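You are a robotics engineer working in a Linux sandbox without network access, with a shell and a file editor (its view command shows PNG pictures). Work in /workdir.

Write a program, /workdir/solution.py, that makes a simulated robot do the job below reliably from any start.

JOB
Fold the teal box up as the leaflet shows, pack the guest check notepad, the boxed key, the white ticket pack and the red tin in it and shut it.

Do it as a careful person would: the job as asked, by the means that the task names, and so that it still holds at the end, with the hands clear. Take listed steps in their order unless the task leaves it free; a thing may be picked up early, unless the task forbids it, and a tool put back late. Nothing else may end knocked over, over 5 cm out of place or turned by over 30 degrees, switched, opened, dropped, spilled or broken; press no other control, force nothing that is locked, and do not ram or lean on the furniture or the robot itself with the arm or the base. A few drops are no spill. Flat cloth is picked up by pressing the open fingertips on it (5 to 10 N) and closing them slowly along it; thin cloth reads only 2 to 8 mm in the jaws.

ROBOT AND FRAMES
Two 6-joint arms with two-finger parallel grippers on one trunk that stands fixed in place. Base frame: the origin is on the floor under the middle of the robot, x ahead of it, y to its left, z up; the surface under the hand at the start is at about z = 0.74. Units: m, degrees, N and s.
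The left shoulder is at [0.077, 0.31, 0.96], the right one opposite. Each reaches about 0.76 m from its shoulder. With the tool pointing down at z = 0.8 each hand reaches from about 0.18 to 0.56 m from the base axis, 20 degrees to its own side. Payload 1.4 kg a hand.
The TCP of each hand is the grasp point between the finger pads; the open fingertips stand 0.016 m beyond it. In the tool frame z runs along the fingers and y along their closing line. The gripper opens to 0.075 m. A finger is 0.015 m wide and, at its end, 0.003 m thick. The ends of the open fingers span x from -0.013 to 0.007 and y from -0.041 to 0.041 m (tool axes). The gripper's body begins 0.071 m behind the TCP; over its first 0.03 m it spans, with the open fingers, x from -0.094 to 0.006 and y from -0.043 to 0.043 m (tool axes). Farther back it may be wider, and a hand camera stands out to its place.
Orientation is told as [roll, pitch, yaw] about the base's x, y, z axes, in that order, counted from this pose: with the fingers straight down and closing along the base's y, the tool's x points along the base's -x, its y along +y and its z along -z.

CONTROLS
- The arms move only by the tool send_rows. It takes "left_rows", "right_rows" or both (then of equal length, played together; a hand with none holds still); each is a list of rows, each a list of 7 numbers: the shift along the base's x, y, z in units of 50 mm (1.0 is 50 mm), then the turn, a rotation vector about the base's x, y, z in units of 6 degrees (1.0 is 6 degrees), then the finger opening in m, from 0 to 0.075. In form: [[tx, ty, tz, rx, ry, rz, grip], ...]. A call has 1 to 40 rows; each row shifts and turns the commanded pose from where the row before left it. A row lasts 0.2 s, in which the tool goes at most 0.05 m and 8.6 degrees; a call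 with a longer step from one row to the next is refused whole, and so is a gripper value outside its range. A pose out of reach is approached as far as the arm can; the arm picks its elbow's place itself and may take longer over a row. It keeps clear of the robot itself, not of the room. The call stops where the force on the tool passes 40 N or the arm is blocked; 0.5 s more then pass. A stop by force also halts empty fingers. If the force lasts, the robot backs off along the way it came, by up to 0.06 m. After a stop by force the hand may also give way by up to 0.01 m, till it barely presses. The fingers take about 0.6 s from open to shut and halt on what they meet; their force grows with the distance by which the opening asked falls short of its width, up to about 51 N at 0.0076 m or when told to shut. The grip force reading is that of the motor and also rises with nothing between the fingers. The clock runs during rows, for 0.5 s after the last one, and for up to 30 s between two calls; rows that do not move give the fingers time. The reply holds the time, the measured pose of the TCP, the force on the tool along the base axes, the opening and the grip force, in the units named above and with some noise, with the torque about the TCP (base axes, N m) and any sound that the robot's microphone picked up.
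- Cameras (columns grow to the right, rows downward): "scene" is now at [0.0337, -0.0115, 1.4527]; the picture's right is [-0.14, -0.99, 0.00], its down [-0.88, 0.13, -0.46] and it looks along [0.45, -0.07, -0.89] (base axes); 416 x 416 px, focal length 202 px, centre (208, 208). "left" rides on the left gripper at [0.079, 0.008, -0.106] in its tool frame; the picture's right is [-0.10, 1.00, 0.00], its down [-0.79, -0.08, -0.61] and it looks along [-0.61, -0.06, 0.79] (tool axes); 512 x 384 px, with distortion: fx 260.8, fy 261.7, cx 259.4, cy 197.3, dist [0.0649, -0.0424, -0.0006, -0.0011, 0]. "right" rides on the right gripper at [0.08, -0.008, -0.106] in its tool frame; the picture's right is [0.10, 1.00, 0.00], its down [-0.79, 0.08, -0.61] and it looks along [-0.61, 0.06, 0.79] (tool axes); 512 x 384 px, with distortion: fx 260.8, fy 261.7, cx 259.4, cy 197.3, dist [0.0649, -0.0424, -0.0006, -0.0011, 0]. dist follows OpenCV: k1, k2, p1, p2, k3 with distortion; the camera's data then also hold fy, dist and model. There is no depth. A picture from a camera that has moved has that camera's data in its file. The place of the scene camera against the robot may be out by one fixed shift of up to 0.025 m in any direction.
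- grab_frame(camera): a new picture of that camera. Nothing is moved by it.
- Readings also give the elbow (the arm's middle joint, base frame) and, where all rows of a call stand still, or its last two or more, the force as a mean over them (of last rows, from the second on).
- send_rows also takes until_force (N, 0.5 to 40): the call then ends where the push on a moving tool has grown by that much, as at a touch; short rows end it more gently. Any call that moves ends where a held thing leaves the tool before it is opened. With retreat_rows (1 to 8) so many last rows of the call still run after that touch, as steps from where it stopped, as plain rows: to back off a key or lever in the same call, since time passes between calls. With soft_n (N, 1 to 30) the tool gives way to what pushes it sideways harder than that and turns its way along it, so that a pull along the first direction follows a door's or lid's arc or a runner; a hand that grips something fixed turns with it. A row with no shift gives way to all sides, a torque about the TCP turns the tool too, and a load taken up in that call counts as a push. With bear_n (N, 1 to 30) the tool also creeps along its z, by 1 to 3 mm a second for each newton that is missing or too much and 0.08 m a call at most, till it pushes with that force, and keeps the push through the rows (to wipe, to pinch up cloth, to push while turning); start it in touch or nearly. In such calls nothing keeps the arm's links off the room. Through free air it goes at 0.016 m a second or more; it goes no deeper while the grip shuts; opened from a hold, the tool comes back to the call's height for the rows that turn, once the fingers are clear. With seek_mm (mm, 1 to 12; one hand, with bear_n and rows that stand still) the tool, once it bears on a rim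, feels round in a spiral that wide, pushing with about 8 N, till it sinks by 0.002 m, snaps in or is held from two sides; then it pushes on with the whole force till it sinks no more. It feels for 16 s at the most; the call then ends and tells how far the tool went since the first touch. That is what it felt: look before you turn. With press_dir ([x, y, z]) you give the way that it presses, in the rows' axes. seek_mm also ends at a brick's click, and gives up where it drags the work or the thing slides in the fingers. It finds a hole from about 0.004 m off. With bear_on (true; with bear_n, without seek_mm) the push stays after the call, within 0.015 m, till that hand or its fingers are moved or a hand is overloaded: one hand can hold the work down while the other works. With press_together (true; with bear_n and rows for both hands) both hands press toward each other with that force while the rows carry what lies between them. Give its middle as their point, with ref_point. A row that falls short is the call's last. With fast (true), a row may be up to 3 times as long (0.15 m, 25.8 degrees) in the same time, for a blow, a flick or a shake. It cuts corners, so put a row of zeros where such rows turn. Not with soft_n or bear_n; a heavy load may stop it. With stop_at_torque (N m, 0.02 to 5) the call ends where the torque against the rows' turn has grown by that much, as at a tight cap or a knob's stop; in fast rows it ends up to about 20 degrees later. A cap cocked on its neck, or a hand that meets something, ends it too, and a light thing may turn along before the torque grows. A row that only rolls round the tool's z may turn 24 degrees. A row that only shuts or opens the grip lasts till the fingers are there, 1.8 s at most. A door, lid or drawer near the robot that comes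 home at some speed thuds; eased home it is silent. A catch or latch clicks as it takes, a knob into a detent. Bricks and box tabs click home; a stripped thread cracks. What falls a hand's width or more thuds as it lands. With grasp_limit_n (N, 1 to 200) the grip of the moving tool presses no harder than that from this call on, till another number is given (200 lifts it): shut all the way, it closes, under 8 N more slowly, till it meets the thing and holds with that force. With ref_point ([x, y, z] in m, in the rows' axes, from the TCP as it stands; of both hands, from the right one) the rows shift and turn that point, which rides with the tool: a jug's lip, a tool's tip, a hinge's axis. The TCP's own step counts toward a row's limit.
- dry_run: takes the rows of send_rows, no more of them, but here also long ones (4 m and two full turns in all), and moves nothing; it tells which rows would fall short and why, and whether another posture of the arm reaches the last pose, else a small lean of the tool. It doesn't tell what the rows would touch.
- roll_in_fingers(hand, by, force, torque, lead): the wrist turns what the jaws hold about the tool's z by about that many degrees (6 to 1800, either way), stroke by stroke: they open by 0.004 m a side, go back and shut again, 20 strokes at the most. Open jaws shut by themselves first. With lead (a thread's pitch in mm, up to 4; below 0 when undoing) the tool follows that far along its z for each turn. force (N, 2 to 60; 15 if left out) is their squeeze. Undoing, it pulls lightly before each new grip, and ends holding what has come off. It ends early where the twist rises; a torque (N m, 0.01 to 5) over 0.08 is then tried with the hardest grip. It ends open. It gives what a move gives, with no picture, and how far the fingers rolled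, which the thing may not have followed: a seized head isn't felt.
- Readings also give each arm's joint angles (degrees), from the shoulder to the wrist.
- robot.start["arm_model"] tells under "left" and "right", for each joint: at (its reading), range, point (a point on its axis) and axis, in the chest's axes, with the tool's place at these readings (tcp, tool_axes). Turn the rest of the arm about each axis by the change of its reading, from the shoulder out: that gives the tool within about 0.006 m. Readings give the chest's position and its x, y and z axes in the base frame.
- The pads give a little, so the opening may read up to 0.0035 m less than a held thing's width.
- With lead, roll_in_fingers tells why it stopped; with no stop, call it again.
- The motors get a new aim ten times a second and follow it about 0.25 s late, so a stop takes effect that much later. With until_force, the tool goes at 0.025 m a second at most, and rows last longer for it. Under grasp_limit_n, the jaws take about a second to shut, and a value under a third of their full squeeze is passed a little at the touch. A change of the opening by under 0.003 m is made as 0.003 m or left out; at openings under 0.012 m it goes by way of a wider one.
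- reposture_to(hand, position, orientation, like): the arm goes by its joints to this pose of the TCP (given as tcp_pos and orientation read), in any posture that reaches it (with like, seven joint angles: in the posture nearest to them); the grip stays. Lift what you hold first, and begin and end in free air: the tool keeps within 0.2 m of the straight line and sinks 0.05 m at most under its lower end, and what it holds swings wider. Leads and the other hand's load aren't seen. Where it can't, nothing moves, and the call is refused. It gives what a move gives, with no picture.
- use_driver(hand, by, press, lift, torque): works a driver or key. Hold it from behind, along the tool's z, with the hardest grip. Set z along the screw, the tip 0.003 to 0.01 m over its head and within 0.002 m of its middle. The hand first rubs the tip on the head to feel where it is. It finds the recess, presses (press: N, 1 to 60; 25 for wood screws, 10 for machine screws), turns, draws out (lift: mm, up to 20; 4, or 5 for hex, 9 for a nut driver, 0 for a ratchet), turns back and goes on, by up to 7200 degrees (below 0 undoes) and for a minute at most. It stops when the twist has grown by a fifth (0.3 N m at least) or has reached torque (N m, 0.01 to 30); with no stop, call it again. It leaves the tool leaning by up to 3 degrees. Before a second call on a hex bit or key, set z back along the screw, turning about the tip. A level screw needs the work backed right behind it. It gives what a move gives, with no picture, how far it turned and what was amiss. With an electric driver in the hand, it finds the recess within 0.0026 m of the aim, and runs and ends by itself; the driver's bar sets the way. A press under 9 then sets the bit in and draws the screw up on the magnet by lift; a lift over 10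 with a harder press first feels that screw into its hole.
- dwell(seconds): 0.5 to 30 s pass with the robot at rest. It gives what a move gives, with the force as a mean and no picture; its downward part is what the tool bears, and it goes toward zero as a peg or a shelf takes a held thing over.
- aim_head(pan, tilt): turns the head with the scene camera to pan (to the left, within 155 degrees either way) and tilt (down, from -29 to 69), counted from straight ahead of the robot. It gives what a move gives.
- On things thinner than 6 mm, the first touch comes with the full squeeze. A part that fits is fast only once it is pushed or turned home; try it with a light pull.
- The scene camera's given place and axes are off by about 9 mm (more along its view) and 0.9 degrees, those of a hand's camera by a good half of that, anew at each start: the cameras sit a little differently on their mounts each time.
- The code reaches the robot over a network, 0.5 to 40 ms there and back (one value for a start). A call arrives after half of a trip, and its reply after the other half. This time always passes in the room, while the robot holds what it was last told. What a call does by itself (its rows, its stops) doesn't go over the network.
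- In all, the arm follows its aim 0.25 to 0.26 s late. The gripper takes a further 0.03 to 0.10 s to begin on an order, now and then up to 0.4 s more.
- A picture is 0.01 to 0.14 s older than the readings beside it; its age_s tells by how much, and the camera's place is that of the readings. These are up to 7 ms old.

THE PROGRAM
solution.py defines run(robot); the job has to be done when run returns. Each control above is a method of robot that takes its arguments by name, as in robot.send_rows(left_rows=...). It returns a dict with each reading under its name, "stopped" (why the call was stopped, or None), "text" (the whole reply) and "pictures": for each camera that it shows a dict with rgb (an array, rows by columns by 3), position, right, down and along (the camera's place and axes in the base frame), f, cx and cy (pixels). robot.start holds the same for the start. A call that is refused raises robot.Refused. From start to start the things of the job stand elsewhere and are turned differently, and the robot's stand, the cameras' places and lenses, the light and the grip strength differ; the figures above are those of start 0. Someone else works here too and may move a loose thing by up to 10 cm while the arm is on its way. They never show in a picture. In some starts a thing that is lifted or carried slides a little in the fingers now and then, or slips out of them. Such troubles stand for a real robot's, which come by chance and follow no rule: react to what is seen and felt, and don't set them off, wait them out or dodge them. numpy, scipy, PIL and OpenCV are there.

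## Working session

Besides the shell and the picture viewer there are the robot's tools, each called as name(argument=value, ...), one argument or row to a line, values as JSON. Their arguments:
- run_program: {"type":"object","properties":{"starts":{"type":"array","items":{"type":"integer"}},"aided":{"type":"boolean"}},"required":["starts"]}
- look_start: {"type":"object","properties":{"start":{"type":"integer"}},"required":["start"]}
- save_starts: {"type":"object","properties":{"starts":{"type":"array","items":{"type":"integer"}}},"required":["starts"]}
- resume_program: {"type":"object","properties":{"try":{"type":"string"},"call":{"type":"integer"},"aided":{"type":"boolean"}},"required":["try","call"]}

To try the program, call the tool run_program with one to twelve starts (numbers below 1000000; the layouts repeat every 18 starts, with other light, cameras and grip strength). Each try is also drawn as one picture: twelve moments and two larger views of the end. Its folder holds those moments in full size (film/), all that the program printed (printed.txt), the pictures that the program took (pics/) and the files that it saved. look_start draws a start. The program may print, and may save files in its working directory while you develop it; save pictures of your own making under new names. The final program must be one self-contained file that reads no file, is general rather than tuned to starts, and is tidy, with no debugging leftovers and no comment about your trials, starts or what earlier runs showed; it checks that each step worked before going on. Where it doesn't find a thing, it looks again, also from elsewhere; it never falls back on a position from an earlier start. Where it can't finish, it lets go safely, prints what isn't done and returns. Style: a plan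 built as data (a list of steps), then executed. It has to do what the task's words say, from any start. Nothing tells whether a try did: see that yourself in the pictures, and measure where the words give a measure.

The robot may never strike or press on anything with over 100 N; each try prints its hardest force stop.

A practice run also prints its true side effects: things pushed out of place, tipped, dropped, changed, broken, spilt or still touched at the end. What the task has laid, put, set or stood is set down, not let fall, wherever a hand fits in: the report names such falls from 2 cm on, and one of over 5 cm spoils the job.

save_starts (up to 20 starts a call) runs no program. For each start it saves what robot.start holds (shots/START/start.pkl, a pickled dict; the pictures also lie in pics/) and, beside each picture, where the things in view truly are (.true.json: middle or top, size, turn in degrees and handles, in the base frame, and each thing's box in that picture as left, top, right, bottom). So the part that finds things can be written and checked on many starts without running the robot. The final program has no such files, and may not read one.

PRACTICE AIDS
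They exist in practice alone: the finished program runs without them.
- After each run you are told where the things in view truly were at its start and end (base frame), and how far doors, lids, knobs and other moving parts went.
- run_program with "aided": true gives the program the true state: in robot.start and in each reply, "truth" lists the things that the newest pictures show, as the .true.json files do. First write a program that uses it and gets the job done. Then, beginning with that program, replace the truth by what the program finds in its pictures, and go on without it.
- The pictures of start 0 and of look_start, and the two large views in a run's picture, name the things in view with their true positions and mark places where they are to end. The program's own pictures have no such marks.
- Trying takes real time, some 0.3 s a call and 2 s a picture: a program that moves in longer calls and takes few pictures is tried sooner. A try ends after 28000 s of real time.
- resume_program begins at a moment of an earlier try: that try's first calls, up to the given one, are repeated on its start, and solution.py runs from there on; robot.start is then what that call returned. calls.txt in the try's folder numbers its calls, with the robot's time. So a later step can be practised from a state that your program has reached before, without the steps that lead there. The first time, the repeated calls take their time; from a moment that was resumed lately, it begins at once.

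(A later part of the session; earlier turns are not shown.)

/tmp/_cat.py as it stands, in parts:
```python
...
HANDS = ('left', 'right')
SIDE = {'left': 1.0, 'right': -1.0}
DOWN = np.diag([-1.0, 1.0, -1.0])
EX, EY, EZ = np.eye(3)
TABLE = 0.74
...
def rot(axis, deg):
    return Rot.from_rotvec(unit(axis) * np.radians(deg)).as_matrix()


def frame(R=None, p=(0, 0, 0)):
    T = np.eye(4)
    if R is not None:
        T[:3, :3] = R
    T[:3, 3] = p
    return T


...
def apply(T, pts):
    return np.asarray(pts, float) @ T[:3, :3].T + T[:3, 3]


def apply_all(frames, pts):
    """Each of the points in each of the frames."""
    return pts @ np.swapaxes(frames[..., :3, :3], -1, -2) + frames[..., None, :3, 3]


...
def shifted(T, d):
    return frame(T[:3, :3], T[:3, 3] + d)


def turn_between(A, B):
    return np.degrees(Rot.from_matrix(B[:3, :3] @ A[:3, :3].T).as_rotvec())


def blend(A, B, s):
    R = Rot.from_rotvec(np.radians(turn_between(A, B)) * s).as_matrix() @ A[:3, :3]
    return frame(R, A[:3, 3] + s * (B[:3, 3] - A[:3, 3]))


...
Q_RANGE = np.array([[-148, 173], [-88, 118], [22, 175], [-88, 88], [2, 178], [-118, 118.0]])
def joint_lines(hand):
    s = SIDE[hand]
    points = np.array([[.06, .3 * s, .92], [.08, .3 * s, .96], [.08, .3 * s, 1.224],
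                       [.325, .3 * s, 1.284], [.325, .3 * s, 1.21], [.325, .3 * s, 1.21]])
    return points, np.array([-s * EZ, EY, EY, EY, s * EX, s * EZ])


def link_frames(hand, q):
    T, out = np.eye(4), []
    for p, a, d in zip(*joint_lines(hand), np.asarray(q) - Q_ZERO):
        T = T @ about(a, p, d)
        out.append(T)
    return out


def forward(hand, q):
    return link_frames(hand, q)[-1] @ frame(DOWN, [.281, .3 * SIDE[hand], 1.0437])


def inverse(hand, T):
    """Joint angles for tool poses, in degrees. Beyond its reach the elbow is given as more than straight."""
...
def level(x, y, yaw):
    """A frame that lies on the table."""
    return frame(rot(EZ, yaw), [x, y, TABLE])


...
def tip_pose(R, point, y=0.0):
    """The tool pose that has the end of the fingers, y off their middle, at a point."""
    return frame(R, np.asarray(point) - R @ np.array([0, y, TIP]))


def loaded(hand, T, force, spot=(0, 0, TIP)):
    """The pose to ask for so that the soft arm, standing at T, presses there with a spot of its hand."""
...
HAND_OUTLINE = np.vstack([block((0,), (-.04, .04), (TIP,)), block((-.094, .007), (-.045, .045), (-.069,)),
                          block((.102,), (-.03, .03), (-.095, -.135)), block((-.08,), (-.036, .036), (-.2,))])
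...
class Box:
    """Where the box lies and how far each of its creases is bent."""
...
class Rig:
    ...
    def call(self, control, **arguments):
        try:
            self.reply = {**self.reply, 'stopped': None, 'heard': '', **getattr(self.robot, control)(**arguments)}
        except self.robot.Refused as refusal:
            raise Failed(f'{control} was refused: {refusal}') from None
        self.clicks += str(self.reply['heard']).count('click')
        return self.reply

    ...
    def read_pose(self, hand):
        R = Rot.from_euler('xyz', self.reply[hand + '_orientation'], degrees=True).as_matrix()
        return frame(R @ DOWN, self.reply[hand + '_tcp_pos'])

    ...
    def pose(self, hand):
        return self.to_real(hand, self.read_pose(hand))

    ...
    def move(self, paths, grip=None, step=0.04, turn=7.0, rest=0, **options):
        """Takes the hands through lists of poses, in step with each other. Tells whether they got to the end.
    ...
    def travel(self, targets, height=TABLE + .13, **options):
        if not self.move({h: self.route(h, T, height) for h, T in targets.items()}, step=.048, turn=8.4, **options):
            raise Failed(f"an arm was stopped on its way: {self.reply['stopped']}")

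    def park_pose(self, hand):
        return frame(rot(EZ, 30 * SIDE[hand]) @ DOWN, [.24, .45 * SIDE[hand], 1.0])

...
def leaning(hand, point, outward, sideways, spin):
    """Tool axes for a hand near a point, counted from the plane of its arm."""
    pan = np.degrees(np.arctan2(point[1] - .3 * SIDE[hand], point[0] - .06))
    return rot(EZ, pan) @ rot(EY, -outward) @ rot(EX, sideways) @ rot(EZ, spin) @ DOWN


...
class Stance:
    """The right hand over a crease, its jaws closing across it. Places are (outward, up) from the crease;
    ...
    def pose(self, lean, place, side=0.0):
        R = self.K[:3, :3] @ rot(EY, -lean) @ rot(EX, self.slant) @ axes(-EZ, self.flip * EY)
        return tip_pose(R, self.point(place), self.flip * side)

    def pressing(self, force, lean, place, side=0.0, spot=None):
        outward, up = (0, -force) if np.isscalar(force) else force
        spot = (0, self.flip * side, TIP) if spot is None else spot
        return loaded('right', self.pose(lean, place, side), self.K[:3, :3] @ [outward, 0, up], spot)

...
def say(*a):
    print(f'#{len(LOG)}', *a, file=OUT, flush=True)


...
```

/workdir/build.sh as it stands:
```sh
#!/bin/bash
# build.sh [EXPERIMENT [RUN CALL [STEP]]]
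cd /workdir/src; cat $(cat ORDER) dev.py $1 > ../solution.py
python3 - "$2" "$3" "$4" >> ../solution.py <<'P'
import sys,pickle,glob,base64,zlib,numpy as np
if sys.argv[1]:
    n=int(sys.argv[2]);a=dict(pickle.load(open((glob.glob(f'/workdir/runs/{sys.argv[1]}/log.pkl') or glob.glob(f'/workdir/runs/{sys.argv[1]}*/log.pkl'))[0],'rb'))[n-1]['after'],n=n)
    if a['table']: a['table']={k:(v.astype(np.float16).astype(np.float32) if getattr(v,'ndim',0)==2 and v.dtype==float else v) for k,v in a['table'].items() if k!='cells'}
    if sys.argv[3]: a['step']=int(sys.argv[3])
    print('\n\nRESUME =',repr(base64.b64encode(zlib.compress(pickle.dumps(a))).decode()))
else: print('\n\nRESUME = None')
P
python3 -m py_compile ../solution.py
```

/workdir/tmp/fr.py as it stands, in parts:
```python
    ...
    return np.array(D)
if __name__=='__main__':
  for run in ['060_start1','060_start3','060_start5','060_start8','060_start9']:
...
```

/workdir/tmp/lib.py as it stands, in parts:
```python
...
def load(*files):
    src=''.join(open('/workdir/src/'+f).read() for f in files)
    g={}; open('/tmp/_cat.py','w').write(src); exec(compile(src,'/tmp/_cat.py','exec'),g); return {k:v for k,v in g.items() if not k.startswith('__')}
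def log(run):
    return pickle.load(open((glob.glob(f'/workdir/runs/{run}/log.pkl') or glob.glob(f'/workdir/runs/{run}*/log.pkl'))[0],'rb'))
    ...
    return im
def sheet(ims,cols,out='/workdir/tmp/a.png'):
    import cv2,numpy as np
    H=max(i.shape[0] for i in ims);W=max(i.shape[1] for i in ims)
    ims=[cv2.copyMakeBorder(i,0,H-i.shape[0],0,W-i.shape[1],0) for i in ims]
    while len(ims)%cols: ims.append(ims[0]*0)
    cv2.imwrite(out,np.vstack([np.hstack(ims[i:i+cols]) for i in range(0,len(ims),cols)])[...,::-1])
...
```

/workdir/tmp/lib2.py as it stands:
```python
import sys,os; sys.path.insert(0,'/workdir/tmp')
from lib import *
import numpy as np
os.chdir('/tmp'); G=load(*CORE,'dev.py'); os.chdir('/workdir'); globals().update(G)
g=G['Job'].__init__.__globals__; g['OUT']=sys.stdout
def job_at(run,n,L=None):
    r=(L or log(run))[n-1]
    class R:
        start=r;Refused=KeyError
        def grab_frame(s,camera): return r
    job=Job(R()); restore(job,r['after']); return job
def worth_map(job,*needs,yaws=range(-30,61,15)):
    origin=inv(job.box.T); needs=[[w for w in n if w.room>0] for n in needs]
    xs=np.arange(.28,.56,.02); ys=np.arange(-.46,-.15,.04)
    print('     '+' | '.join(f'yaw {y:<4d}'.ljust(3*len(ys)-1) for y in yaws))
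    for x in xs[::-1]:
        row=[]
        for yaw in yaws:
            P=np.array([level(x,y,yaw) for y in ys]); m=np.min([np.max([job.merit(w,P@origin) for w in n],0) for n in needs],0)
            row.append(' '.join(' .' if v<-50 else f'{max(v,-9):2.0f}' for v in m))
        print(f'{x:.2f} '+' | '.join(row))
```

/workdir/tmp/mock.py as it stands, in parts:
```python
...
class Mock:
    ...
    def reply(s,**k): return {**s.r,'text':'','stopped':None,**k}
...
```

```bash
cd /workdir/tmp; cat > q.py <<'P'
from lib2 import *
def show(run,a,b):
  L=log(run); h='right'
  for i in range(a-1,b):
    r=L[i]
    if r['control']=='grab_frame' or 'after' not in r: continue
    R=Rot.from_euler('xyz',r[h+'_orientation'],degrees=True).as_matrix(); T=frame(R@DOWN,r[h+'_tcp_pos']); A=r['after']['aim'][h]
    print(i+1,r['control'][:5],len(r['args'].get('right_rows',[])),r['clock'],r[h+'_tcp_pos'],'err',((T-A)[:3,3]*1000).round(),turn_between(A,T).round(1),r[h+'_contact_force'],(r['stopped'] or '')[:40])
show('060_start3',259,271); print(); show('060_start9',137,142); print(); show('060_start9',162,174)
P
python3 q.py
```

```text
259 send_ 3 395.3 [0.4773, -0.2332, 0.7565] err [-0.  0.  1.] [ 0.1 -0.2 -0. ] [-0.6, 1.1, 1.0] 
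260 send_ 3 396.5 [0.4771, -0.234, 0.7547] err [10. 10. 36.] [ 3.1 -1.6 -0.3] [-0.1, 0.5, 14.5] 
261 send_ 12 399.9 [0.4505, -0.2357, 0.7505] err [0. 0. 0.] [0. 0. 0.] [-0.1, 0.3, -0.3] stopped in row 12 (right hand): the arm 
262 dwell 0 408.4 [0.4493, -0.2355, 0.7494] err [-1.  0. -1.] [-0.2  0.5  0.1] [0.0, -0.6, -0.1] 
264 send_ 9 410.7 [0.4677, -0.2332, 0.755] err [19. 13. 34.] [ 4.2 -3.4 -0.5] [-1.4, -0.1, 16.0] 
265 send_ 9 413.0 [0.4561, -0.237, 0.8373] err [-10.  -1.  -8.] [-0.7  2.3  0.3] [-0.2, -0.3, 0.3] 
268 send_ 3 415.1 [0.4495, -0.2397, 0.8342] err [-7. -3. -3.] [-0.9  1.5  0.3] [0.7, -0.1, 1.1] 
269 send_ 5 416.6 [0.4422, -0.2419, 0.8943] err [ -9.  -3. -10.] [-1.1  2.4  0.3] [1.0, -0.1, 0.0] 
270 send_ 15 420.1 [0.2161, -0.4519, 0.997] err [-9. -3. -7.] [-2.5  0.6  0.2] [1.8, -1.0, 0.7] 

137 send_ 4 207.4 [0.5704, -0.2538, 0.7531] err [ 31. -13.  72.] [-4.9 -6.7  0.2] [-0.6, 0.0, 20.4] 
138 send_ 5 209.6 [0.564, -0.2571, 0.7632] err [84. -1. 74.] [ -1.7 -18.1   0.7] [1.8, -0.4, 14.8] 
139 send_ 3 211.3 [0.5671, -0.2583, 0.7709] err [0. 0. 0.] [0. 0. 0.] [-2.0, -0.6, 0.6] stopped in row 3 (right hand): the arm w
140 send_ 10 213.9 [0.5651, -0.2534, 0.8069] err [-9. -0. -8.] [ 0.2  2.2 -0.8] [-6.1, -2.1, 0.1] 
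141 send_ 4 215.2 [0.5644, -0.2523, 0.8153] err [ -9.   1. -10.] [ 0.2  2.4 -0.8] [0.0, -0.5, -0.3] 

162 send_ 4 238.0 [0.5236, -0.2688, 0.755] err [12. -7. 41.] [-2.4 -2.4 -1.4] [-4.1, -0.3, 14.0] 
163 send_ 12 241.3 [0.5056, -0.2775, 0.7702] err [0. 0. 0.] [0. 0. 0.] [0.0, 0.2, 1.0] stopped in row 12 (right hand): the held
164 send_ 3 242.4 [0.4918, -0.2796, 0.7573] err [73.  8. 55.] [  0.8 -16.2   1.7] [-2.9, 2.0, 16.9] 
165 dwell 0 250.9 [0.4919, -0.2797, 0.7574] err [73.  8. 55.] [  0.7 -16.3   1.7] [-2.0, 0.8, 17.1] 
167 send_ 7 252.9 [0.521, -0.2695, 0.7547] err [28. -2. 39.] [-2.1 -5.1 -0. ] [-1.6, -0.4, 17.3] 
168 send_ 9 255.3 [0.5047, -0.2755, 0.8301] err [-14.  -0. -17.] [-0.6  3.8 -1.1] [0.7, -0.7, -1.4] 
171 send_ 3 257.0 [0.4931, -0.2762, 0.8211] err [-12.  -1.  -9.] [-0.4  3.  -0.9] [0.2, 0.9, 0.6] 
172 send_ 5 258.6 [0.482, -0.2776, 0.8751] err [-15.  -2. -16.] [-0.6  3.7 -1.5] [-4.4, -0.2, -0.8] 
173 send_ 29 264.9 [0.2267, -0.4529, 0.9883] err [-13.  -1. -12.] [ 2.5 -2.3 -1.3] [-1.4, 1.8, -1.8] 
```

```bash
cd /workdir; grep -rl "dry_run" old tmp runs/*/calls.txt 2>/dev/null | head -5; cat > src/e_dry.py <<'P'


def main(job):
    rig = job.rig
    rig.travel({h: rig.park_pose(h) for h in HANDS})
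    def dry(h, poses):
        P = [rig.aim[h]] + poses
        rows = [np.r_[(B - A)[:3, 3] / .05, turn_between(A, B) / 6, .075].tolist() for A, B in zip(P, P[1:])]
        t = time.time(); r = rig.robot.dry_run(**{h + '_rows': rows})
        say(round(time.time() - t, 2), {k: v for k, v in r.items() if k not in ('pictures',)})
    dry('right', [frame(rot(EZ, 94) @ DOWN, [x, -.29, .758]) for x in (.30, .27, .25, .24, .23, .22, .20, .24, .30)])
    dry('left', [frame(rot(EZ, -94) @ DOWN, [x, .055, .758]) for x in (.30, .27, .25, .23, .21, .25, .30)])
    T = frame(rot(EZ, 20) @ DOWN, [.40, -.3, .88])
    rig.travel({'right': T}, rest=2)
    for k in range(2):
        say('before', (rig.read_pose('right') - rig.aim['right'])[:3, 3] * 1000)
        A = shifted(rig.aim['right'], [.01, 0, .01])
        r = rig.call('reposture_to', hand='right', position=A[:3, 3].tolist(), orientation=Rot.from_matrix(A[:3, :3] @ DOWN).as_euler('xyz', degrees=True).tolist())
        rig.aim['right'] = A
        say('after', (rig.read_pose('right') - A)[:3, 3] * 1000, turn_between(A, rig.read_pose('right')), r['clock'], r['text'][-200:])
        rig.move({'right': [shifted(T, [.05, .05, .05]), T]}, rest=2)
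        say('moved', (rig.read_pose('right') - rig.aim['right'])[:3, 3] * 1000, rig.reply['clock'])
P
./build.sh e_dry.py
```

```text
(no output)
```

run_program(
  starts=[0],
)

```text
start 0: the program ran to its end; ended at 12 s after 8 calls; force stops 0; side effects: none; picture: runs/061_start0/film.png
truly, at the start (base frame, m): teal box middle [0.442, -0.293, 0.741], turned -3.0 degrees; guest check notepad middle [0.525, 0.176, 0.748], turned 109.0 degrees; teal box inside top [0.442, -0.292, 0.742], turned -3.0 degrees; boxed key middle [0.41, 0.143, 0.748], turned -101.0 degrees; white ticket pack middle [0.635, 0.149, 0.748], turned 20.0 degrees; red tin middle [0.408, 0.257, 0.748], turned 173.0 degrees; teal box left back ear middle [0.318, -0.186, 0.741], turned to 0.0 degrees (shut 90.0, open 0.0); teal box left lid wing middle [0.332, -0.084, 0.741], turned to 0.0 degrees (shut 90.0, open 0.0); teal box left side middle [0.313, -0.288, 0.741], turned to 0.0 degrees (shut 90.0, open 0.0); teal box back wall middle [0.446, -0.191, 0.741], turned to -0.0 degrees (shut 90.0, open 0.0); teal box lid middle [0.451, -0.093, 0.741], turned to 0.0 degrees (shut 90.0, open 0.0); teal box left front ear middle [0.309, -0.389, 0.741], turned to -0.0 degrees (shut 90.0, open 0.0); teal box lid flap middle [0.455, 0.001, 0.741], turned to -0.0 degrees (shut 90.0, open 0.0); teal box front wall middle [0.437, -0.396, 0.741], turned to -0.0 degrees (shut 90.0, open 0.0); teal box right back ear middle [0.575, -0.198, 0.741], turned to 0.0 degrees (shut 90.0, open 0.0); teal box right lid wing middle [0.57, -0.095, 0.741], turned to 0.0 degrees (shut 90.0, open 0.0)
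truly, at the end (base frame, m): teal box middle [0.442, -0.293, 0.741], turned -3.0 degrees; guest check notepad middle [0.525, 0.176, 0.748], turned 109.0 degrees; teal box inside top [0.442, -0.292, 0.742], turned -3.0 degrees; boxed key middle [0.41, 0.143, 0.748], turned -101.0 degrees; white ticket pack middle [0.635, 0.149, 0.748], turned 20.0 degrees; red tin middle [0.408, 0.257, 0.748], turned 173.0 degrees; teal box left side middle [0.313, -0.288, 0.741], turned to 0.0 degrees (shut 90.0, open 0.0); teal box front wall middle [0.437, -0.396, 0.741], turned to -0.0 degrees (shut 90.0, open 0.0); teal box back wall middle [0.446, -0.191, 0.741], turned to -0.0 degrees (shut 90.0, open 0.0); teal box left front ear middle [0.309, -0.389, 0.741], turned to -0.0 degrees (shut 90.0, open 0.0); teal box wall top middle [0.436, -0.425, 0.741], turned to -0.0 degrees (shut 90.0, open 0.0); teal box left back ear middle [0.318, -0.186, 0.741], turned to 0.0 degrees (shut 90.0, open 0.0); teal box inner wall middle [0.434, -0.455, 0.741], turned to -0.0 degrees (shut 90.0, open 0.0); teal box right side middle [0.57, -0.299, 0.741], turned to 0.0 degrees (shut 90.0, open 0.0); teal box right front ear middle [0.565, -0.401, 0.741], turned to -0.0 degrees (shut 90.0, open 0.0); teal box right back ear middle [0.575, -0.198, 0.741], turned to 0.0 degrees (shut 90.0, open 0.0)
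truly, parts that move: teal box left back ear turns from 90 (shut) to 0 (open) degrees: 0 at the start, 0 to 0 on the way, 0 at the end; teal box left lid wing turns from 90 (shut) to 0 (open) degrees: 0 at the start, 0 to 0 on the way, 0 at the end; teal box left side turns from 90 (shut) to 0 (open) degrees: 0 at the start, 0 to 0 on the way, 0 at the end; teal box back wall turns from 90 (shut) to 0 (open) degrees: -0 at the start, -0 to -0 on the way, -0 at the end; teal box lid turns from 90 (shut) to 0 (open) degrees: 0 at the start, 0 to 0 on the way, 0 at the end; teal box left front ear turns from 90 (shut) to 0 (open) degrees: -0 at the start, -0 to -0 on the way, -0 at the end; teal box lid flap turns from 90 (shut) to 0 (open) degrees: -0 at the start, -0 to -0 on the way, -0 at the end; teal box front wall turns from 90 (shut) to 0 (open) degrees: -0 at the start, -0 to -0 on the way, -0 at the end
```

```bash
cd /workdir; cut -c1-1500 runs/061*/dev.txt
```

```text
#1 0.1 {'stopped': None, 'text': "right hand would fall short: row 5, 6, 7 (row 5: the arm would meet the robot's body; short by 0.004 m and 0.0 degrees; another posture of the arm reaches the last pose)", 'right hand would fall short': "row 5, 6, 7 (row 5: the arm would meet the robot's body; short by 0.004 m and 0.0 degrees; another posture of the arm reaches the last pose)"}
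#1 0.09 {'stopped': None, 'text': "left hand would fall short: row 4, 5 (row 4: the arm would meet the robot's body; short by 0.004 m and 0.0 degrees; another posture of the arm reaches the last pose)", 'left hand would fall short': "row 4, 5 (row 4: the arm would meet the robot's body; short by 0.004 m and 0.0 degrees; another posture of the arm reaches the last pose)"}
#2 before [-0.2 -0.6  0.5]
#3 after [0.1 0.1 0.9] [ 0.17 -0.47 -0.3 ] 7.4 , 0.0, 89.5, 61.8, 89.9, -17.6]
right_elbow: [0.2047, -0.295, 1.193]
chest position: [-0.0001, 0.0, 0.9599]
chest axes: [[1.0, 0.0, 0.0], [0.0, 1.0, 0.0], [0.0, 0.0, 1.0]]
head pan, tilt: [-8.2, 62.8]
#4 moved [-0.   1.  -1.2] 9.4
#4 before [-0.   1.  -1.2]
#5 after [-0.1  1.   0.8] [ 0.076 -0.504 -0.3  ] 10.2  0.0, 89.6, 61.7, 89.9, -17.5]
right_elbow: [0.2051, -0.294, 1.1929]
chest position: [-0.0001, 0.0, 0.9599]
chest axes: [[1.0, 0.0, 0.0], [0.0, 1.0, 0.0], [0.0, 0.0, 1.0]]
head pan, tilt: [-8.2, 62.8]
#6 moved [-0.5  0.4 -1.4] 12.1
#6 END t=12 None
```

```bash
cd /workdir; cat > src/e_dry.py <<'P'


def main(job):
    rig = job.rig
    rng = np.random.default_rng(int(abs(rig.robot.start['right_tcp_pos'][0]) * 1e6) + int(time.time()) % 1000)
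    out = []
    for h in HANDS:
        rig.travel({h: frame(DOWN, [.40, .3 * SIDE[h], .92])})
    t0 = time.time()
    while time.time() - t0 < 240:
        h = HANDS[len(out) % 2]
        pan = rng.uniform(-35, 76) * -SIDE[h]
        d = rot(EZ, pan) @ EX
        z = TABLE + rng.choice([.016, .016, .03, .06, .1, .16, .24])
        R = rot(EZ, pan) @ rot(EY, -rng.uniform(-45, 55)) @ rot(EX, rng.uniform(-1, 1) * rng.choice([10, 50])) @ rot(EZ, rng.uniform(-112, 112)) @ DOWN
        ray = np.array([frame(R, np.array([.06, .3 * SIDE[h], z]) + d * r) for r in np.arange(.6, .05, -.006)])
        q = inverse(h, ray)
        ok = np.minimum(q - Q_RANGE[:, 0], Q_RANGE[:, 1] - q).min(-1) > 1
        if ok.sum() < 8:
            continue
        ray = ray[ok][::-1][:60][::-1]
        ray = np.concatenate([ray[:-22:4], ray[-22:]])
        a, b = inverse(h, rig.aim[h]), inverse(h, ray[0])
        P = [rig.aim[h]] + [forward(h, a + (b - a) * s) for s in (.25, .5, .75)] + list(ray)
        rows = [np.r_[(B - A)[:3, 3] / .05, turn_between(A, B) / 6, .075].tolist() for A, B in zip(P, P[1:])]
        try:
            text = rig.robot.dry_run(**{h + '_rows': rows})['text']
        except rig.robot.Refused as e:
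            text = 'refused ' + str(e)
        out.append((h, np.array(P[1:]), text))
    pickle.dump(out, open('dry.pkl', 'wb'))
    print(len(out))
P
./build.sh e_dry.py
```

```text
(no output)
```

run_program(
  starts=[0,18],
)

```text
start 0: the program ran to its end; ended at 55 s after 1156 calls; force stops 0; side effects: none; picture: runs/062_start0/film.png
truly, at the start (base frame, m): teal box middle [0.442, -0.293, 0.741], turned -3.0 degrees; guest check notepad middle [0.525, 0.176, 0.748], turned 109.0 degrees; teal box inside top [0.442, -0.292, 0.742], turned -3.0 degrees; boxed key middle [0.41, 0.143, 0.748], turned -101.0 degrees; white ticket pack middle [0.635, 0.149, 0.748], turned 20.0 degrees; red tin middle [0.408, 0.257, 0.748], turned 173.0 degrees; teal box left back ear middle [0.318, -0.186, 0.741], turned to 0.0 degrees (shut 90.0, open 0.0); teal box left lid wing middle [0.332, -0.084, 0.741], turned to 0.0 degrees (shut 90.0, open 0.0); teal box left side middle [0.313, -0.288, 0.741], turned to 0.0 degrees (shut 90.0, open 0.0); teal box back wall middle [0.446, -0.191, 0.741], turned to -0.0 degrees (shut 90.0, open 0.0); teal box lid middle [0.451, -0.093, 0.741], turned to 0.0 degrees (shut 90.0, open 0.0); teal box left front ear middle [0.309, -0.389, 0.741], turned to -0.0 degrees (shut 90.0, open 0.0); teal box lid flap middle [0.455, 0.001, 0.741], turned to -0.0 degrees (shut 90.0, open 0.0); teal box front wall middle [0.437, -0.396, 0.741], turned to -0.0 degrees (shut 90.0, open 0.0); teal box right back ear middle [0.575, -0.198, 0.741], turned to 0.0 degrees (shut 90.0, open 0.0); teal box right lid wing middle [0.57, -0.095, 0.741], turned to 0.0 degrees (shut 90.0, open 0.0)
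truly, at the end (base frame, m): teal box middle [0.442, -0.293, 0.741], turned -3.0 degrees; guest check notepad middle [0.525, 0.176, 0.748], turned 109.0 degrees; teal box inside top [0.442, -0.292, 0.742], turned -3.0 degrees; boxed key middle [0.41, 0.143, 0.748], turned -101.0 degrees; white ticket pack middle [0.635, 0.149, 0.748], turned 20.0 degrees; red tin middle [0.408, 0.257, 0.748], turned 173.0 degrees; teal box left side middle [0.313, -0.288, 0.741], turned to 0.0 degrees (shut 90.0, open 0.0); teal box front wall middle [0.437, -0.396, 0.741], turned to -0.0 degrees (shut 90.0, open 0.0); teal box back wall middle [0.446, -0.191, 0.741], turned to -0.0 degrees (shut 90.0, open 0.0); teal box left front ear middle [0.309, -0.389, 0.741], turned to -0.0 degrees (shut 90.0, open 0.0); teal box wall top middle [0.436, -0.425, 0.741], turned to -0.0 degrees (shut 90.0, open 0.0); teal box left back ear middle [0.318, -0.186, 0.741], turned to 0.0 degrees (shut 90.0, open 0.0); teal box inner wall middle [0.434, -0.455, 0.741], turned to -0.0 degrees (shut 90.0, open 0.0); teal box right side middle [0.57, -0.299, 0.741], turned to 0.0 degrees (shut 90.0, open 0.0); teal box right front ear middle [0.565, -0.401, 0.741], turned to -0.0 degrees (shut 90.0, open 0.0); teal box right back ear middle [0.575, -0.198, 0.741], turned to 0.0 degrees (shut 90.0, open 0.0)
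truly, parts that move: teal box left back ear turns from 90 (shut) to 0 (open) degrees: 0 at the start, 0 to 0 on the way, 0 at the end; teal box left lid wing turns from 90 (shut) to 0 (open) degrees: 0 at the start, 0 to 0 on the way, 0 at the end; teal box left side turns from 90 (shut) to 0 (open) degrees: 0 at the start, 0 to 0 on the way, 0 at the end; teal box back wall turns from 90 (shut) to 0 (open) degrees: -0 at the start, -0 to -0 on the way, -0 at the end; teal box lid turns from 90 (shut) to 0 (open) degrees: 0 at the start, 0 to 0 on the way, 0 at the end; teal box left front ear turns from 90 (shut) to 0 (open) degrees: -0 at the start, -0 to -0 on the way, -0 at the end; teal box lid flap turns from 90 (shut) to 0 (open) degrees: -0 at the start, -0 to -0 on the way, -0 at the end; teal box front wall turns from 90 (shut) to 0 (open) degrees: -0 at the start, -0 to -0 on the way, -0 at the end
1154

start 18: the program ran to its end; ended at 17 s after 1199 calls; force stops 0; side effects: none; picture: runs/062_start18/film.png
truly, at the start (base frame, m): teal box middle [0.442, -0.293, 0.741], turned -3.0 degrees; guest check notepad middle [0.525, 0.176, 0.748], turned 109.0 degrees; teal box inside top [0.442, -0.292, 0.742], turned -3.0 degrees; boxed key middle [0.41, 0.143, 0.748], turned -101.0 degrees; white ticket pack middle [0.635, 0.149, 0.748], turned 20.0 degrees; red tin middle [0.408, 0.257, 0.748], turned 173.0 degrees; teal box left back ear middle [0.318, -0.186, 0.741], turned to 0.0 degrees (shut 90.0, open 0.0); teal box back wall middle [0.446, -0.191, 0.741], turned to -0.0 degrees (shut 90.0, open 0.0); teal box left lid wing middle [0.332, -0.084, 0.741], turned to 0.0 degrees (shut 90.0, open 0.0); teal box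 left side middle [0.313, -0.288, 0.741], turned to 0.0 degrees (shut 90.0, open 0.0); teal box lid middle [0.451, -0.093, 0.741], turned to 0.0 degrees (shut 90.0, open 0.0); teal box left front ear middle [0.309, -0.389, 0.741], turned to -0.0 degrees (shut 90.0, open 0.0); teal box lid flap middle [0.455, 0.001, 0.741], turned to -0.0 degrees (shut 90.0, open 0.0); teal box right back ear middle [0.575, -0.198, 0.741], turned to 0.0 degrees (shut 90.0, open 0.0); teal box front wall middle [0.437, -0.396, 0.741], turned to -0.0 degrees (shut 90.0, open 0.0); teal box right lid wing middle [0.57, -0.095, 0.741], turned to 0.0 degrees (shut 90.0, open 0.0)
truly, at the end (base frame, m): teal box middle [0.442, -0.293, 0.741], turned -3.0 degrees; guest check notepad middle [0.525, 0.176, 0.748], turned 109.0 degrees; teal box inside top [0.442, -0.292, 0.742], turned -3.0 degrees; boxed key middle [0.41, 0.143, 0.748], turned -101.0 degrees; white ticket pack middle [0.635, 0.149, 0.748], turned 20.0 degrees; red tin middle [0.408, 0.257, 0.748], turned 173.0 degrees; teal box left side middle [0.313, -0.288, 0.741], turned to 0.0 degrees (shut 90.0, open 0.0); teal box front wall middle [0.437, -0.396, 0.741], turned to -0.0 degrees (shut 90.0, open 0.0); teal box back wall middle [0.446, -0.191, 0.741], turned to -0.0 degrees (shut 90.0, open 0.0); teal box left front ear middle [0.309, -0.389, 0.741], turned to -0.0 degrees (shut 90.0, open 0.0); teal box wall top middle [0.436, -0.425, 0.741], turned to -0.0 degrees (shut 90.0, open 0.0); teal box left back ear middle [0.318, -0.186, 0.741], turned to 0.0 degrees (shut 90.0, open 0.0); teal box inner wall middle [0.434, -0.455, 0.741], turned to -0.0 degrees (shut 90.0, open 0.0); teal box right side middle [0.57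, -0.299, 0.741], turned to 0.0 degrees (shut 90.0, open 0.0); teal box right front ear middle [0.565, -0.401, 0.741], turned to -0.0 degrees (shut 90.0, open 0.0); teal box right back ear middle [0.575, -0.198, 0.741], turned to 0.0 degrees (shut 90.0, open 0.0)
truly, parts that move: teal box left back ear turns from 90 (shut) to 0 (open) degrees: 0 at the start, 0 to 0 on the way, 0 at the end; teal box back wall turns from 90 (shut) to 0 (open) degrees: -0 at the start, -0 to -0 on the way, -0 at the end; teal box left lid wing turns from 90 (shut) to 0 (open) degrees: 0 at the start, 0 to 0 on the way, 0 at the end; teal box left side turns from 90 (shut) to 0 (open) degrees: 0 at the start, 0 to 0 on the way, 0 at the end; teal box lid turns from 90 (shut) to 0 (open) degrees: 0 at the start, 0 to 0 on the way, 0 at the end; teal box left front ear turns from 90 (shut) to 0 (open) degrees: -0 at the start, -0 to -0 on the way, -0 at the end; teal box lid flap turns from 90 (shut) to 0 (open) degrees: -0 at the start, -0 to -0 on the way, -0 at the end; teal box right back ear turns from 90 (shut) to 0 (open) degrees: 0 at the start, 0 to 0 on the way, 0 at the end
1197
```

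```bash
cd /workdir/tmp; cat > q.py <<'P'
from lib2 import *
import re,collections
D=sum([pickle.load(open(f,'rb')) for f in glob.glob('../runs/062*/dry.pkl')],[])
print(len(D)); print(collections.Counter(re.sub(r'[\d.]+','N',re.sub(r'row [\d, to]+\(','(',t))[:120] for h,P,t in D).most_common(14))
P
python3 q.py
```

```text
0
[]
```

```bash
cd /workdir; ls -la runs/062_start0 | head; ls runs/062_start0/* | head -20; cat runs/062_start0/printed.txt | head; head -c 600 runs/062_start0/calls.txt
```

```text
total 6288
drwxr-xr-x  4 agent agent    4096 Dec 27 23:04 .
drwxr-xr-x 72 agent agent    4096 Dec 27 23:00 ..
-rw-r--r--  1 agent agent   21883 Jan  1  1970 calls.txt
-rw-r--r--  1 agent agent      16 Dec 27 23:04 dev.txt
-rw-r--r--  1 agent agent 5289993 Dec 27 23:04 dry.pkl
drwxr-xr-x  2 agent agent    4096 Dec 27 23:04 film
-rw-r--r--  1 agent agent  985766 Jan  1  1970 film.png
-rw-r--r--  1 agent agent    6423 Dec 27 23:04 log.pkl
drwxr-xr-x  2 agent agent    4096 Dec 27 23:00 pics
runs/062_start0/calls.txt
runs/062_start0/dev.txt
runs/062_start0/dry.pkl
runs/062_start0/film.png
runs/062_start0/log.pkl
runs/062_start0/printed.txt
runs/062_start0/solution.py

runs/062_start0/film:
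00_0s.png
01_5s.png
02_10s.png
03_15s.png
04_20s.png
05_25s.png
06_30s.png
07_35s.png
08_40s.png
09_45s.png
10_50s.png
1154
1 2.2 s send_rows
2 4.1 s send_rows
3 4.2 s dry_run
4 4.2 s dry_run
5 4.3 s dry_run
6 4.3 s dry_run
7 4.3 s dry_run
8 4.4 s dry_run
9 4.4 s dry_run
10 4.5 s dry_run
11 4.5 s dry_run
12 4.6 s dry_run
13 4.6 s dry_run
14 4.7 s dry_run
15 4.7 s dry_run
16 4.8 s dry_run
17 4.8 s dry_run
18 4.8 s dry_run
19 4.9 s dry_run
20 4.9 s dry_run
21 5.0 s dry_run
22 5.0 s dry_run
23 5.1 s dry_run
24 5.1 s dry_run
25 5.2 s dry_run
26 5.2 s dry_run
27 5.2 s dry_run
28 5.3 s dry_run
29 5.3 s dry_run
30 5.4 s dry_run
31 5.4 s dry_run
32 5.5 s dry_run
33 5.5 s dry_run
34 5.5 s dry_run
35 5.6 s dry_run
36 5.6 s d
```

```bash
cd /workdir/tmp; cat > dry.py <<'P'
from lib2 import *
import re,collections
D=sum([pickle.load(open(f,'rb')) for f in glob.glob('runs/062*/dry.pkl')],[])
free,bound=[],[]
why=collections.Counter()
for h,P,t in D:
    m=re.search(r'\(row (\d+): ([^;)]*)',t)
    k=int(m[1])-1 if m else len(P); why[m[2] if m else t[:40]]+=1
    free+=[(h,T) for T in P[3:k]]
    if m and 'body' in m[2] and k>4:
        bound.append((h,P[k-1],P[k]))
if __name__=='__main__':
    print(why,len(free),len(bound))
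    # mirror to the right arm; print wrist etc
    rows=[]
    for h,A,B in bound:
        q=inverse(h,B); F=link_frames(h,q); pts,_=joint_lines(h)
        m=np.array([1,-SIDE[h],1])
        cam=apply(B,[.085,0,-.115])*m; hub=apply(F[5],pts[5])*m; wr=apply(F[3],pts[3])*m; pal=apply(B,[-.044,0,-.08])*m; tip=apply(B,[0,0,.016])*m
        rows.append(np.r_[q,cam,hub,wr,pal,tip])
    rows=np.array(rows); np.save('/tmp/rows.npy',rows)
    im=np.full((900,1500,3),255,np.uint8)
    for k,(name,c) in enumerate((('cam',6),('hub',9),('wrist',12),('palm',15),('tip',18))):
        for row in rows:
            p=row[c:c+3]; col=cv2.applyColorMap(np.uint8([[np.clip((p[2]-.74)/.5*255,0,255)]]),cv2.COLORMAP_JET)[0,0].tolist()
            ox,oy=k%3*500,k//3*450
            cv2.circle(im,(int(ox+80-p[1]*700),int(oy+380-p[0]*1000)),2,col,-1)
        cv2.putText(im,name,(ox+10,oy+20),0,.7,(0,0,0),2)
        for x in (0,.1,.2,.3): cv2.line(im,(ox,int(oy+380-x*1000)),(ox+490,int(oy+380-x*1000)),(200,200,200))
        for y in (0,-.1,-.2,-.3,-.4,-.5): cv2.line(im,(int(ox+80-y*700),oy+30),(int(ox+80-y*700),oy+440),(200,200,200))
    cv2.imwrite('tmp/a.png',im)
P
python3 dry.py
```

```text
Counter({"the arm would meet the robot's body": 2126, 'every row is in reach': 178, 'joint 3 at its end (1 is at the shoulder': 38, 'joint 6 at its end (1 is at the shoulder': 4, 'the arm would meet the other arm': 2, 'joint 3, 4 at its end (1 is at the shoulder': 2, 'joint 4 at its end (1 is at the shoulder': 1}) 35248 1964
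```

View /workdir/tmp/a.png

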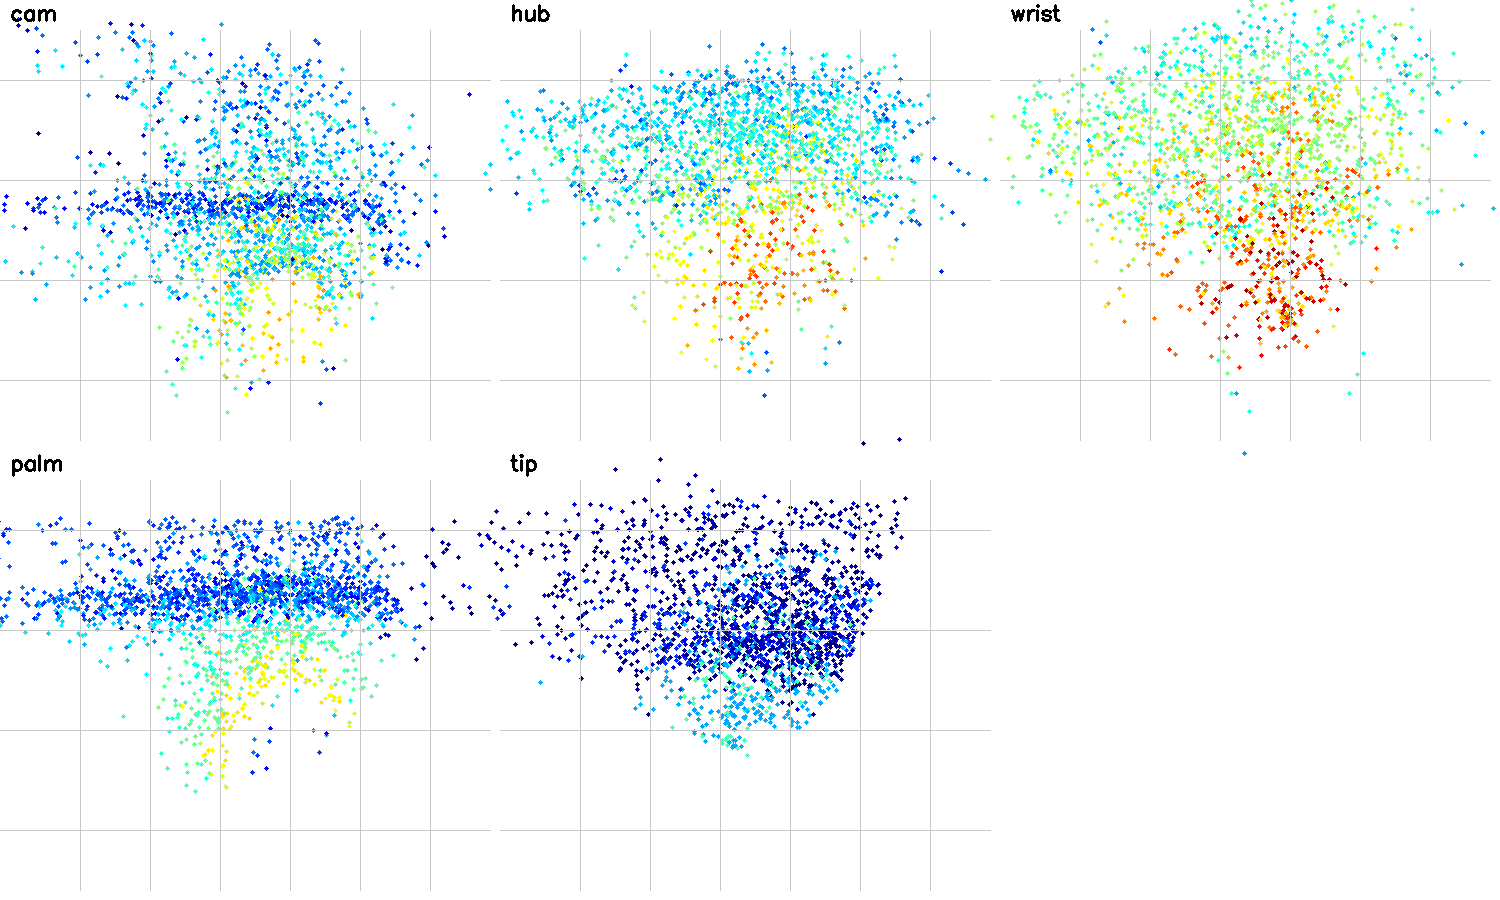

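```bash
cd /workdir/tmp; cat > q.py <<'P'
from dry import *
M=np.diag([1,-1,1,1.])
def mir(h,T): return T if h=='right' else M@T@M
B=np.array([blend(mir(h,A),mir(h,Bq),.5) for h,A,Bq in bound if np.linalg.norm((A-Bq)[:3,3])<.01])
F=np.array([mir(h,T) for h,T in free])
q=inverse('right',B); print(len(B))
# which hand point has the tightest minimum of x over the free poses that are low
for name,p in dict(tip=[0,0,.016],cam=[.09,0,-.115],heel=[-.094,0,-.08],hub=[-.044,0,-.166]).items():
    P=apply_all(F,np.array([p]))[:,0]
    print(name,[f'{z:.2f}:{np.percentile(P[(P[:,2]>z)&(P[:,2]<z+.03),0],.05):.3f}' for z in np.arange(.74,1.15,.03) if ((P[:,2]>z)&(P[:,2]<z+.03)).sum()>30])
S0=np.array([[.085,.018,-.115,.025],[.085,-.018,-.115,.025],[0,.045,0,.012],[0,-.045,0,.012],[-.075,.035,-.08,.025],[-.075,-.035,-.08,.025],[-.01,.035,-.08,.025],[-.01,-.035,-.08,.025],[-.044,0,-.166,.045],[-.044,0,-.13,.04]])
def body(P,b):
    d=np.stack([P[...,0]-b[0],-P[...,1]-b[1],P[...,2]-b[2]],-1); box=np.linalg.norm(np.maximum(d,0),axis=-1)+np.minimum(d.max(-1),0)
    e=np.stack([np.hypot(P[...,0]-b[3],P[...,1]+.3)-b[4],P[...,2]-b[5]],-1); cyl=np.linalg.norm(np.maximum(e,0),axis=-1)+np.minimum(e.max(-1),0)
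    mast=np.hypot(P[...,0]-b[6],P[...,1])-b[7]
    return np.stack([box,cyl,mast],-1)
def dist(T,x,full=False):
    S=x[8:].reshape(-1,4); d=body(apply_all(T,S[:,:3]),x[:8])-S[:,3,None]
    return d if full else d.min((1,2))
x0=np.r_[.15,.4,.9,.06,.06,1.02,0,.05,S0.ravel()]
x=x0
for sc in (.02,.008,.004):
    Fs=F[np.argsort(dist(F,x))[:5000]]
    x=least_squares(lambda x:np.r_[dist(B,x),np.minimum(dist(Fs,x),0),(x-x0)*.1],x,loss='soft_l1',f_scale=sc,max_nfev=25).x
    r=dist(B,x); print(np.percentile(r,[1,5,25,50,75,90,95,99])*1000,(dist(F,x)<-.005).mean())
print(x[:8]); print(x[8:].reshape(-1,4))
d=dist(B,x,True).reshape(len(B),-1).argmin(1); print(collections.Counter((int(k)//3,int(k)%3) for k in d))
bad=np.argsort(-r)[:25]
for k in bad: print(round(r[k]*1000),q[k].round(),B[k,:3,3])
P
python3 q.py
```

```text
1352
tip ['0.74:0.145', '0.77:0.169', '0.80:0.173', '0.83:0.146', '0.86:0.086', '0.89:0.091', '0.95:0.080']
cam ['0.74:0.140', '0.77:0.136', '0.80:0.122', '0.83:0.123', '0.86:0.057', '0.89:-0.031', '0.92:0.019', '0.95:-0.017', '0.98:-0.034', '1.01:-0.006', '1.04:-0.015', '1.07:0.001', '1.10:0.017']
heel ['0.74:0.171', '0.77:0.193', '0.80:0.177', '0.83:0.177', '0.86:0.186', '0.89:0.102', '0.92:0.010', '0.95:-0.004', '0.98:0.030', '1.01:-0.002', '1.04:0.005', '1.07:0.056', '1.10:0.111']
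hub ['0.80:0.130', '0.83:0.171', '0.86:0.168', '0.89:0.158', '0.92:0.166', '0.95:0.127', '0.98:0.073', '1.01:0.019', '1.04:0.025', '1.07:0.016', '1.10:0.020', '1.13:0.037']
[-16.789  -9.14   -1.756   1.765   5.703   9.985  12.546  21.068] 0.006156377666817975
[-16.321  -8.829  -1.584   1.831   5.527  10.312  13.257  23.028] 0.004993191103041307
[-16.92   -8.747  -1.369   1.777   5.617  10.609  13.659  25.298] 0.004879709487063096
[0.191 0.463 0.896 0.055 0.094 1.027 0.001 0.035]
[[ 0.084 -0.005 -0.118 -0.022]
 [ 0.096 -0.019 -0.129 -0.031]
 [-0.011  0.038 -0.016 -0.015]
 [-0.017 -0.027 -0.015 -0.005]
 [-0.084  0.053 -0.062 -0.019]
 [-0.08  -0.036 -0.074 -0.003]
 [ 0.002  0.056 -0.059 -0.023]
 [ 0.005 -0.054 -0.063 -0.022]
 [-0.051  0.001 -0.184 -0.007]
 [-0.048 -0.003 -0.129 -0.006]]
Counter({(3, 0): 216, (2, 0): 183, (6, 0): 126, (1, 0): 117, (0, 1): 84, (7, 0): 84, (0, 0): 82, (7, 1): 74, (6, 1): 74, (4, 0): 73, (3, 1): 65, (2, 1): 47, (5, 0): 41, (1, 1): 38, (8, 0): 18, (9, 1): 12, (5, 1): 9, (8, 1): 4, (9, 0): 3, (4, 1): 2})
53 [-23.  -6. 135.  75.  32.  -6.] [ 0.215 -0.215  0.98 ]
39 [ 13. -46. 135.  66. 108.   5.] [ 0.2   -0.314  0.98 ]
38 [ -4. -24. 131.  82.  54. -19.] [ 0.154 -0.221  0.98 ]
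36 [ 23. -52. 135.  69.  85.  -1.] [ 0.167 -0.24   0.98 ]
33 [ -38.   47.  158.  -75.   51. -111.] [ 0.38  -0.459  0.756]
33 [ 85. -37. 136.  62. 127.   6.] [ 0.168 -0.168  0.98 ]
31 [-32. -27. 143.  69.  34.   4.] [ 0.209 -0.23   0.98 ]
30 [-36.  47. 160. -76.  68.  93.] [ 0.376 -0.404  0.756]
27 [  5. -39. 138.  70.  50.   2.] [ 0.151 -0.185  0.98 ]
27 [ -8. -48. 138.  58.  72.  10.] [ 0.221 -0.264  0.98 ]
27 [ 46. -57. 139.  65. 108.  -7.] [ 0.186 -0.252  0.98 ]
27 [ 54. -56. 137.  66.  95.  -9.] [ 0.152 -0.21   0.98 ]
26 [ 48. -47. 136.  59. 104.   7.] [ 0.193 -0.203  0.98 ]
26 [ 70. -50. 133.  75.  98.   4.] [ 0.113 -0.209  0.98 ]
25 [ -3.  -9. 135.  65.  97.   0.] [ 0.18  -0.327  0.9  ]
24 [ 55. -49. 137.  59.  99.  15.] [ 0.162 -0.178  0.98 ]
24 [-29.  -9. 136.  68.  96.  15.] [ 0.148 -0.357  0.9  ]
22 [-21. -29. 131.  83.  61.  -9.] [ 0.164 -0.26   0.98 ]
22 [ 53. -12. 138.  69.  93.  19.] [ 0.111 -0.222  0.9  ]
21 [ 50.  44. 152. -70. 100. -77.] [ 0.353 -0.056  0.756]
20 [ 15. -48. 133.  76.  76.  -4.] [ 0.144 -0.237  0.98 ]
20 [-12.  -1. 135.  71. 100.   1.] [ 0.147 -0.347  0.9  ]
20 [ 41. -15. 138.  65.  85.  15.] [ 0.128 -0.204  0.9  ]
19 [  8. -50. 154.  57.  84. -90.] [ 0.213 -0.304  0.9  ]
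19 [  6.  29. 122.  69.  87. -42.] [ 0.201 -0.304  0.84 ]
```

```bash
cd /workdir/tmp; cat > q.py <<'P'
from dry import *
M=np.diag([1,-1,1,1.])
def mir(h,T): return T if h=='right' else M@T@M
B=np.array([blend(mir(h,A),mir(h,Bq),.5) for h,A,Bq in bound if np.linalg.norm((A-Bq)[:3,3])<.01])
B=B[(B[:,2,3]<.95)]
F=np.array([mir(h,T) for h,T in free])
def dist(T,b,full=False):
    P=apply_all(T,HAND_OUTLINE)
    d=np.stack([P[...,0]-b[0],-P[...,1]-b[1],P[...,2]-b[2]],-1); box=np.linalg.norm(np.maximum(d,0),axis=-1)+np.minimum(d.max(-1),0)-b[6]
    e=np.stack([np.hypot(P[...,0]-b[3],P[...,1]+.3)-b[4],P[...,2]-b[5]],-1); cyl=np.linalg.norm(np.maximum(e,0),axis=-1)+np.minimum(e.max(-1),0)-b[6]
    return np.minimum(box,cyl).min(1)
x0=np.r_[.15,.44,.87,.06,.06,1.0,.02]
x=least_squares(lambda x:np.r_[dist(B,x),(x-x0)*.1],x0,loss='soft_l1',f_scale=.004).x
print(x); r=dist(B,x); print(np.percentile(r,[1,5,25,50,75,90,95,99])*1000)
def simple(T):
    x,y,z=np.moveaxis(apply_all(T,HAND_OUTLINE),-1,0)
    return np.minimum(np.maximum(x-.175,z-.89),np.maximum(np.hypot(x-.06,y+.3)-.09,z-1.03)).min(-1)
r=simple(B); print(np.percentile(r,[1,5,25,50,75,90,95,99])*1000)
q=inverse('right',B)
for k in np.argsort(-r)[:14]: print(round(r[k]*1000),q[k].round(),B[k,:3,3])
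for bx,yaw in ((.37,5),(.39,5),(.41,5),(.40,25)):
  box=Box(level(bx,-.285,yaw))
  for flip in (1,-1):
    s=Stance(box,'side-',0,0,flip)
    print(bx,flip,[(round(simple(s.pose(l,(-.012,0),-.036))*1000),round(simple(s.pressing(21,l,(-.012,0),-.036))*1000)) for l in (0,30)])
for p,sp in itertools.product((20,30,40),(90,-90,60)):
    pt=np.array([.33,-.02,.742]); T=tip_pose(leaning('left',pt,p,0,sp),pt); print(p,sp,round(simple(M@T@M)*1000),round(simple(M@loaded('left',T,-18*EZ)@M)*1000),end=' | ')
P
python3 q.py
```

```text
[ 0.177  0.429  0.883  0.064  0.056  1.034 -0.014]
[-27.771 -20.983 -10.243   0.279   8.182  15.386  19.195  28.347]
[-64.387 -52.166 -33.353 -22.583 -10.57   -2.095   1.945   6.421]
17 [  38.  -10.  152.   21.   56. -102.] [ 0.219 -0.1    0.84 ]
12 [ 47.  38. 172. -83.  95. -40.] [ 0.284 -0.123  0.756]
9 [ 29.  25. 138.  35.  85. -75.] [ 0.226 -0.239  0.756]
9 [ 56.  30. 151. -18. 155.  98.] [ 0.323 -0.149  0.77 ]
9 [ 15. -10. 163.  11.  31. -98.] [ 0.22  -0.133  0.84 ]
8 [-15.  26. 137.  44. 100. 108.] [ 0.228 -0.333  0.756]
8 [ -38.   47.  158.  -75.   51. -111.] [ 0.38  -0.459  0.756]
8 [ 11.  20. 142.  40.  90. -95.] [ 0.225 -0.311  0.77 ]
7 [ -2. -27. 157.  37.  87. -52.] [ 0.21  -0.332  0.84 ]
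7 [ -3. -31. 160.  39.  95.  79.] [ 0.218 -0.281  0.84 ]
7 [ -7.  -2. 155.  28.  82.  85.] [ 0.231 -0.254  0.8  ]
7 [ 18. -22. 155.  37.  94.  72.] [ 0.211 -0.219  0.84 ]
7 [-13.   6. 144.  46. 111. 112.] [ 0.22 -0.36  0.8 ]
6 [ 20.  14. 148.  34. 111. -74.] [ 0.232 -0.343  0.8  ]
0.37 1 [(17, -18), (41, 65)]
0.37 -1 [(25, -14), (41, 68)]
0.39 1 [(37, 0), (61, 84)]
0.39 -1 [(45, 4), (61, 86)]
0.41 1 [(57, 18), (81, 102)]
0.41 -1 [(65, 22), (81, 104)]
0.4 1 [(31, -12), (80, 86)]
0.4 -1 [(41, 20), (85, 109)]
20 90 26 -5 | 20 -90 37 -4 | 20 60 19 -8 | 30 90 12 -22 | 30 -90 21 -13 | 30 60 7 -31 | 40 90 0 -30 | 40 -90 -6 -19 | 40 60 -2 -38 | 
```

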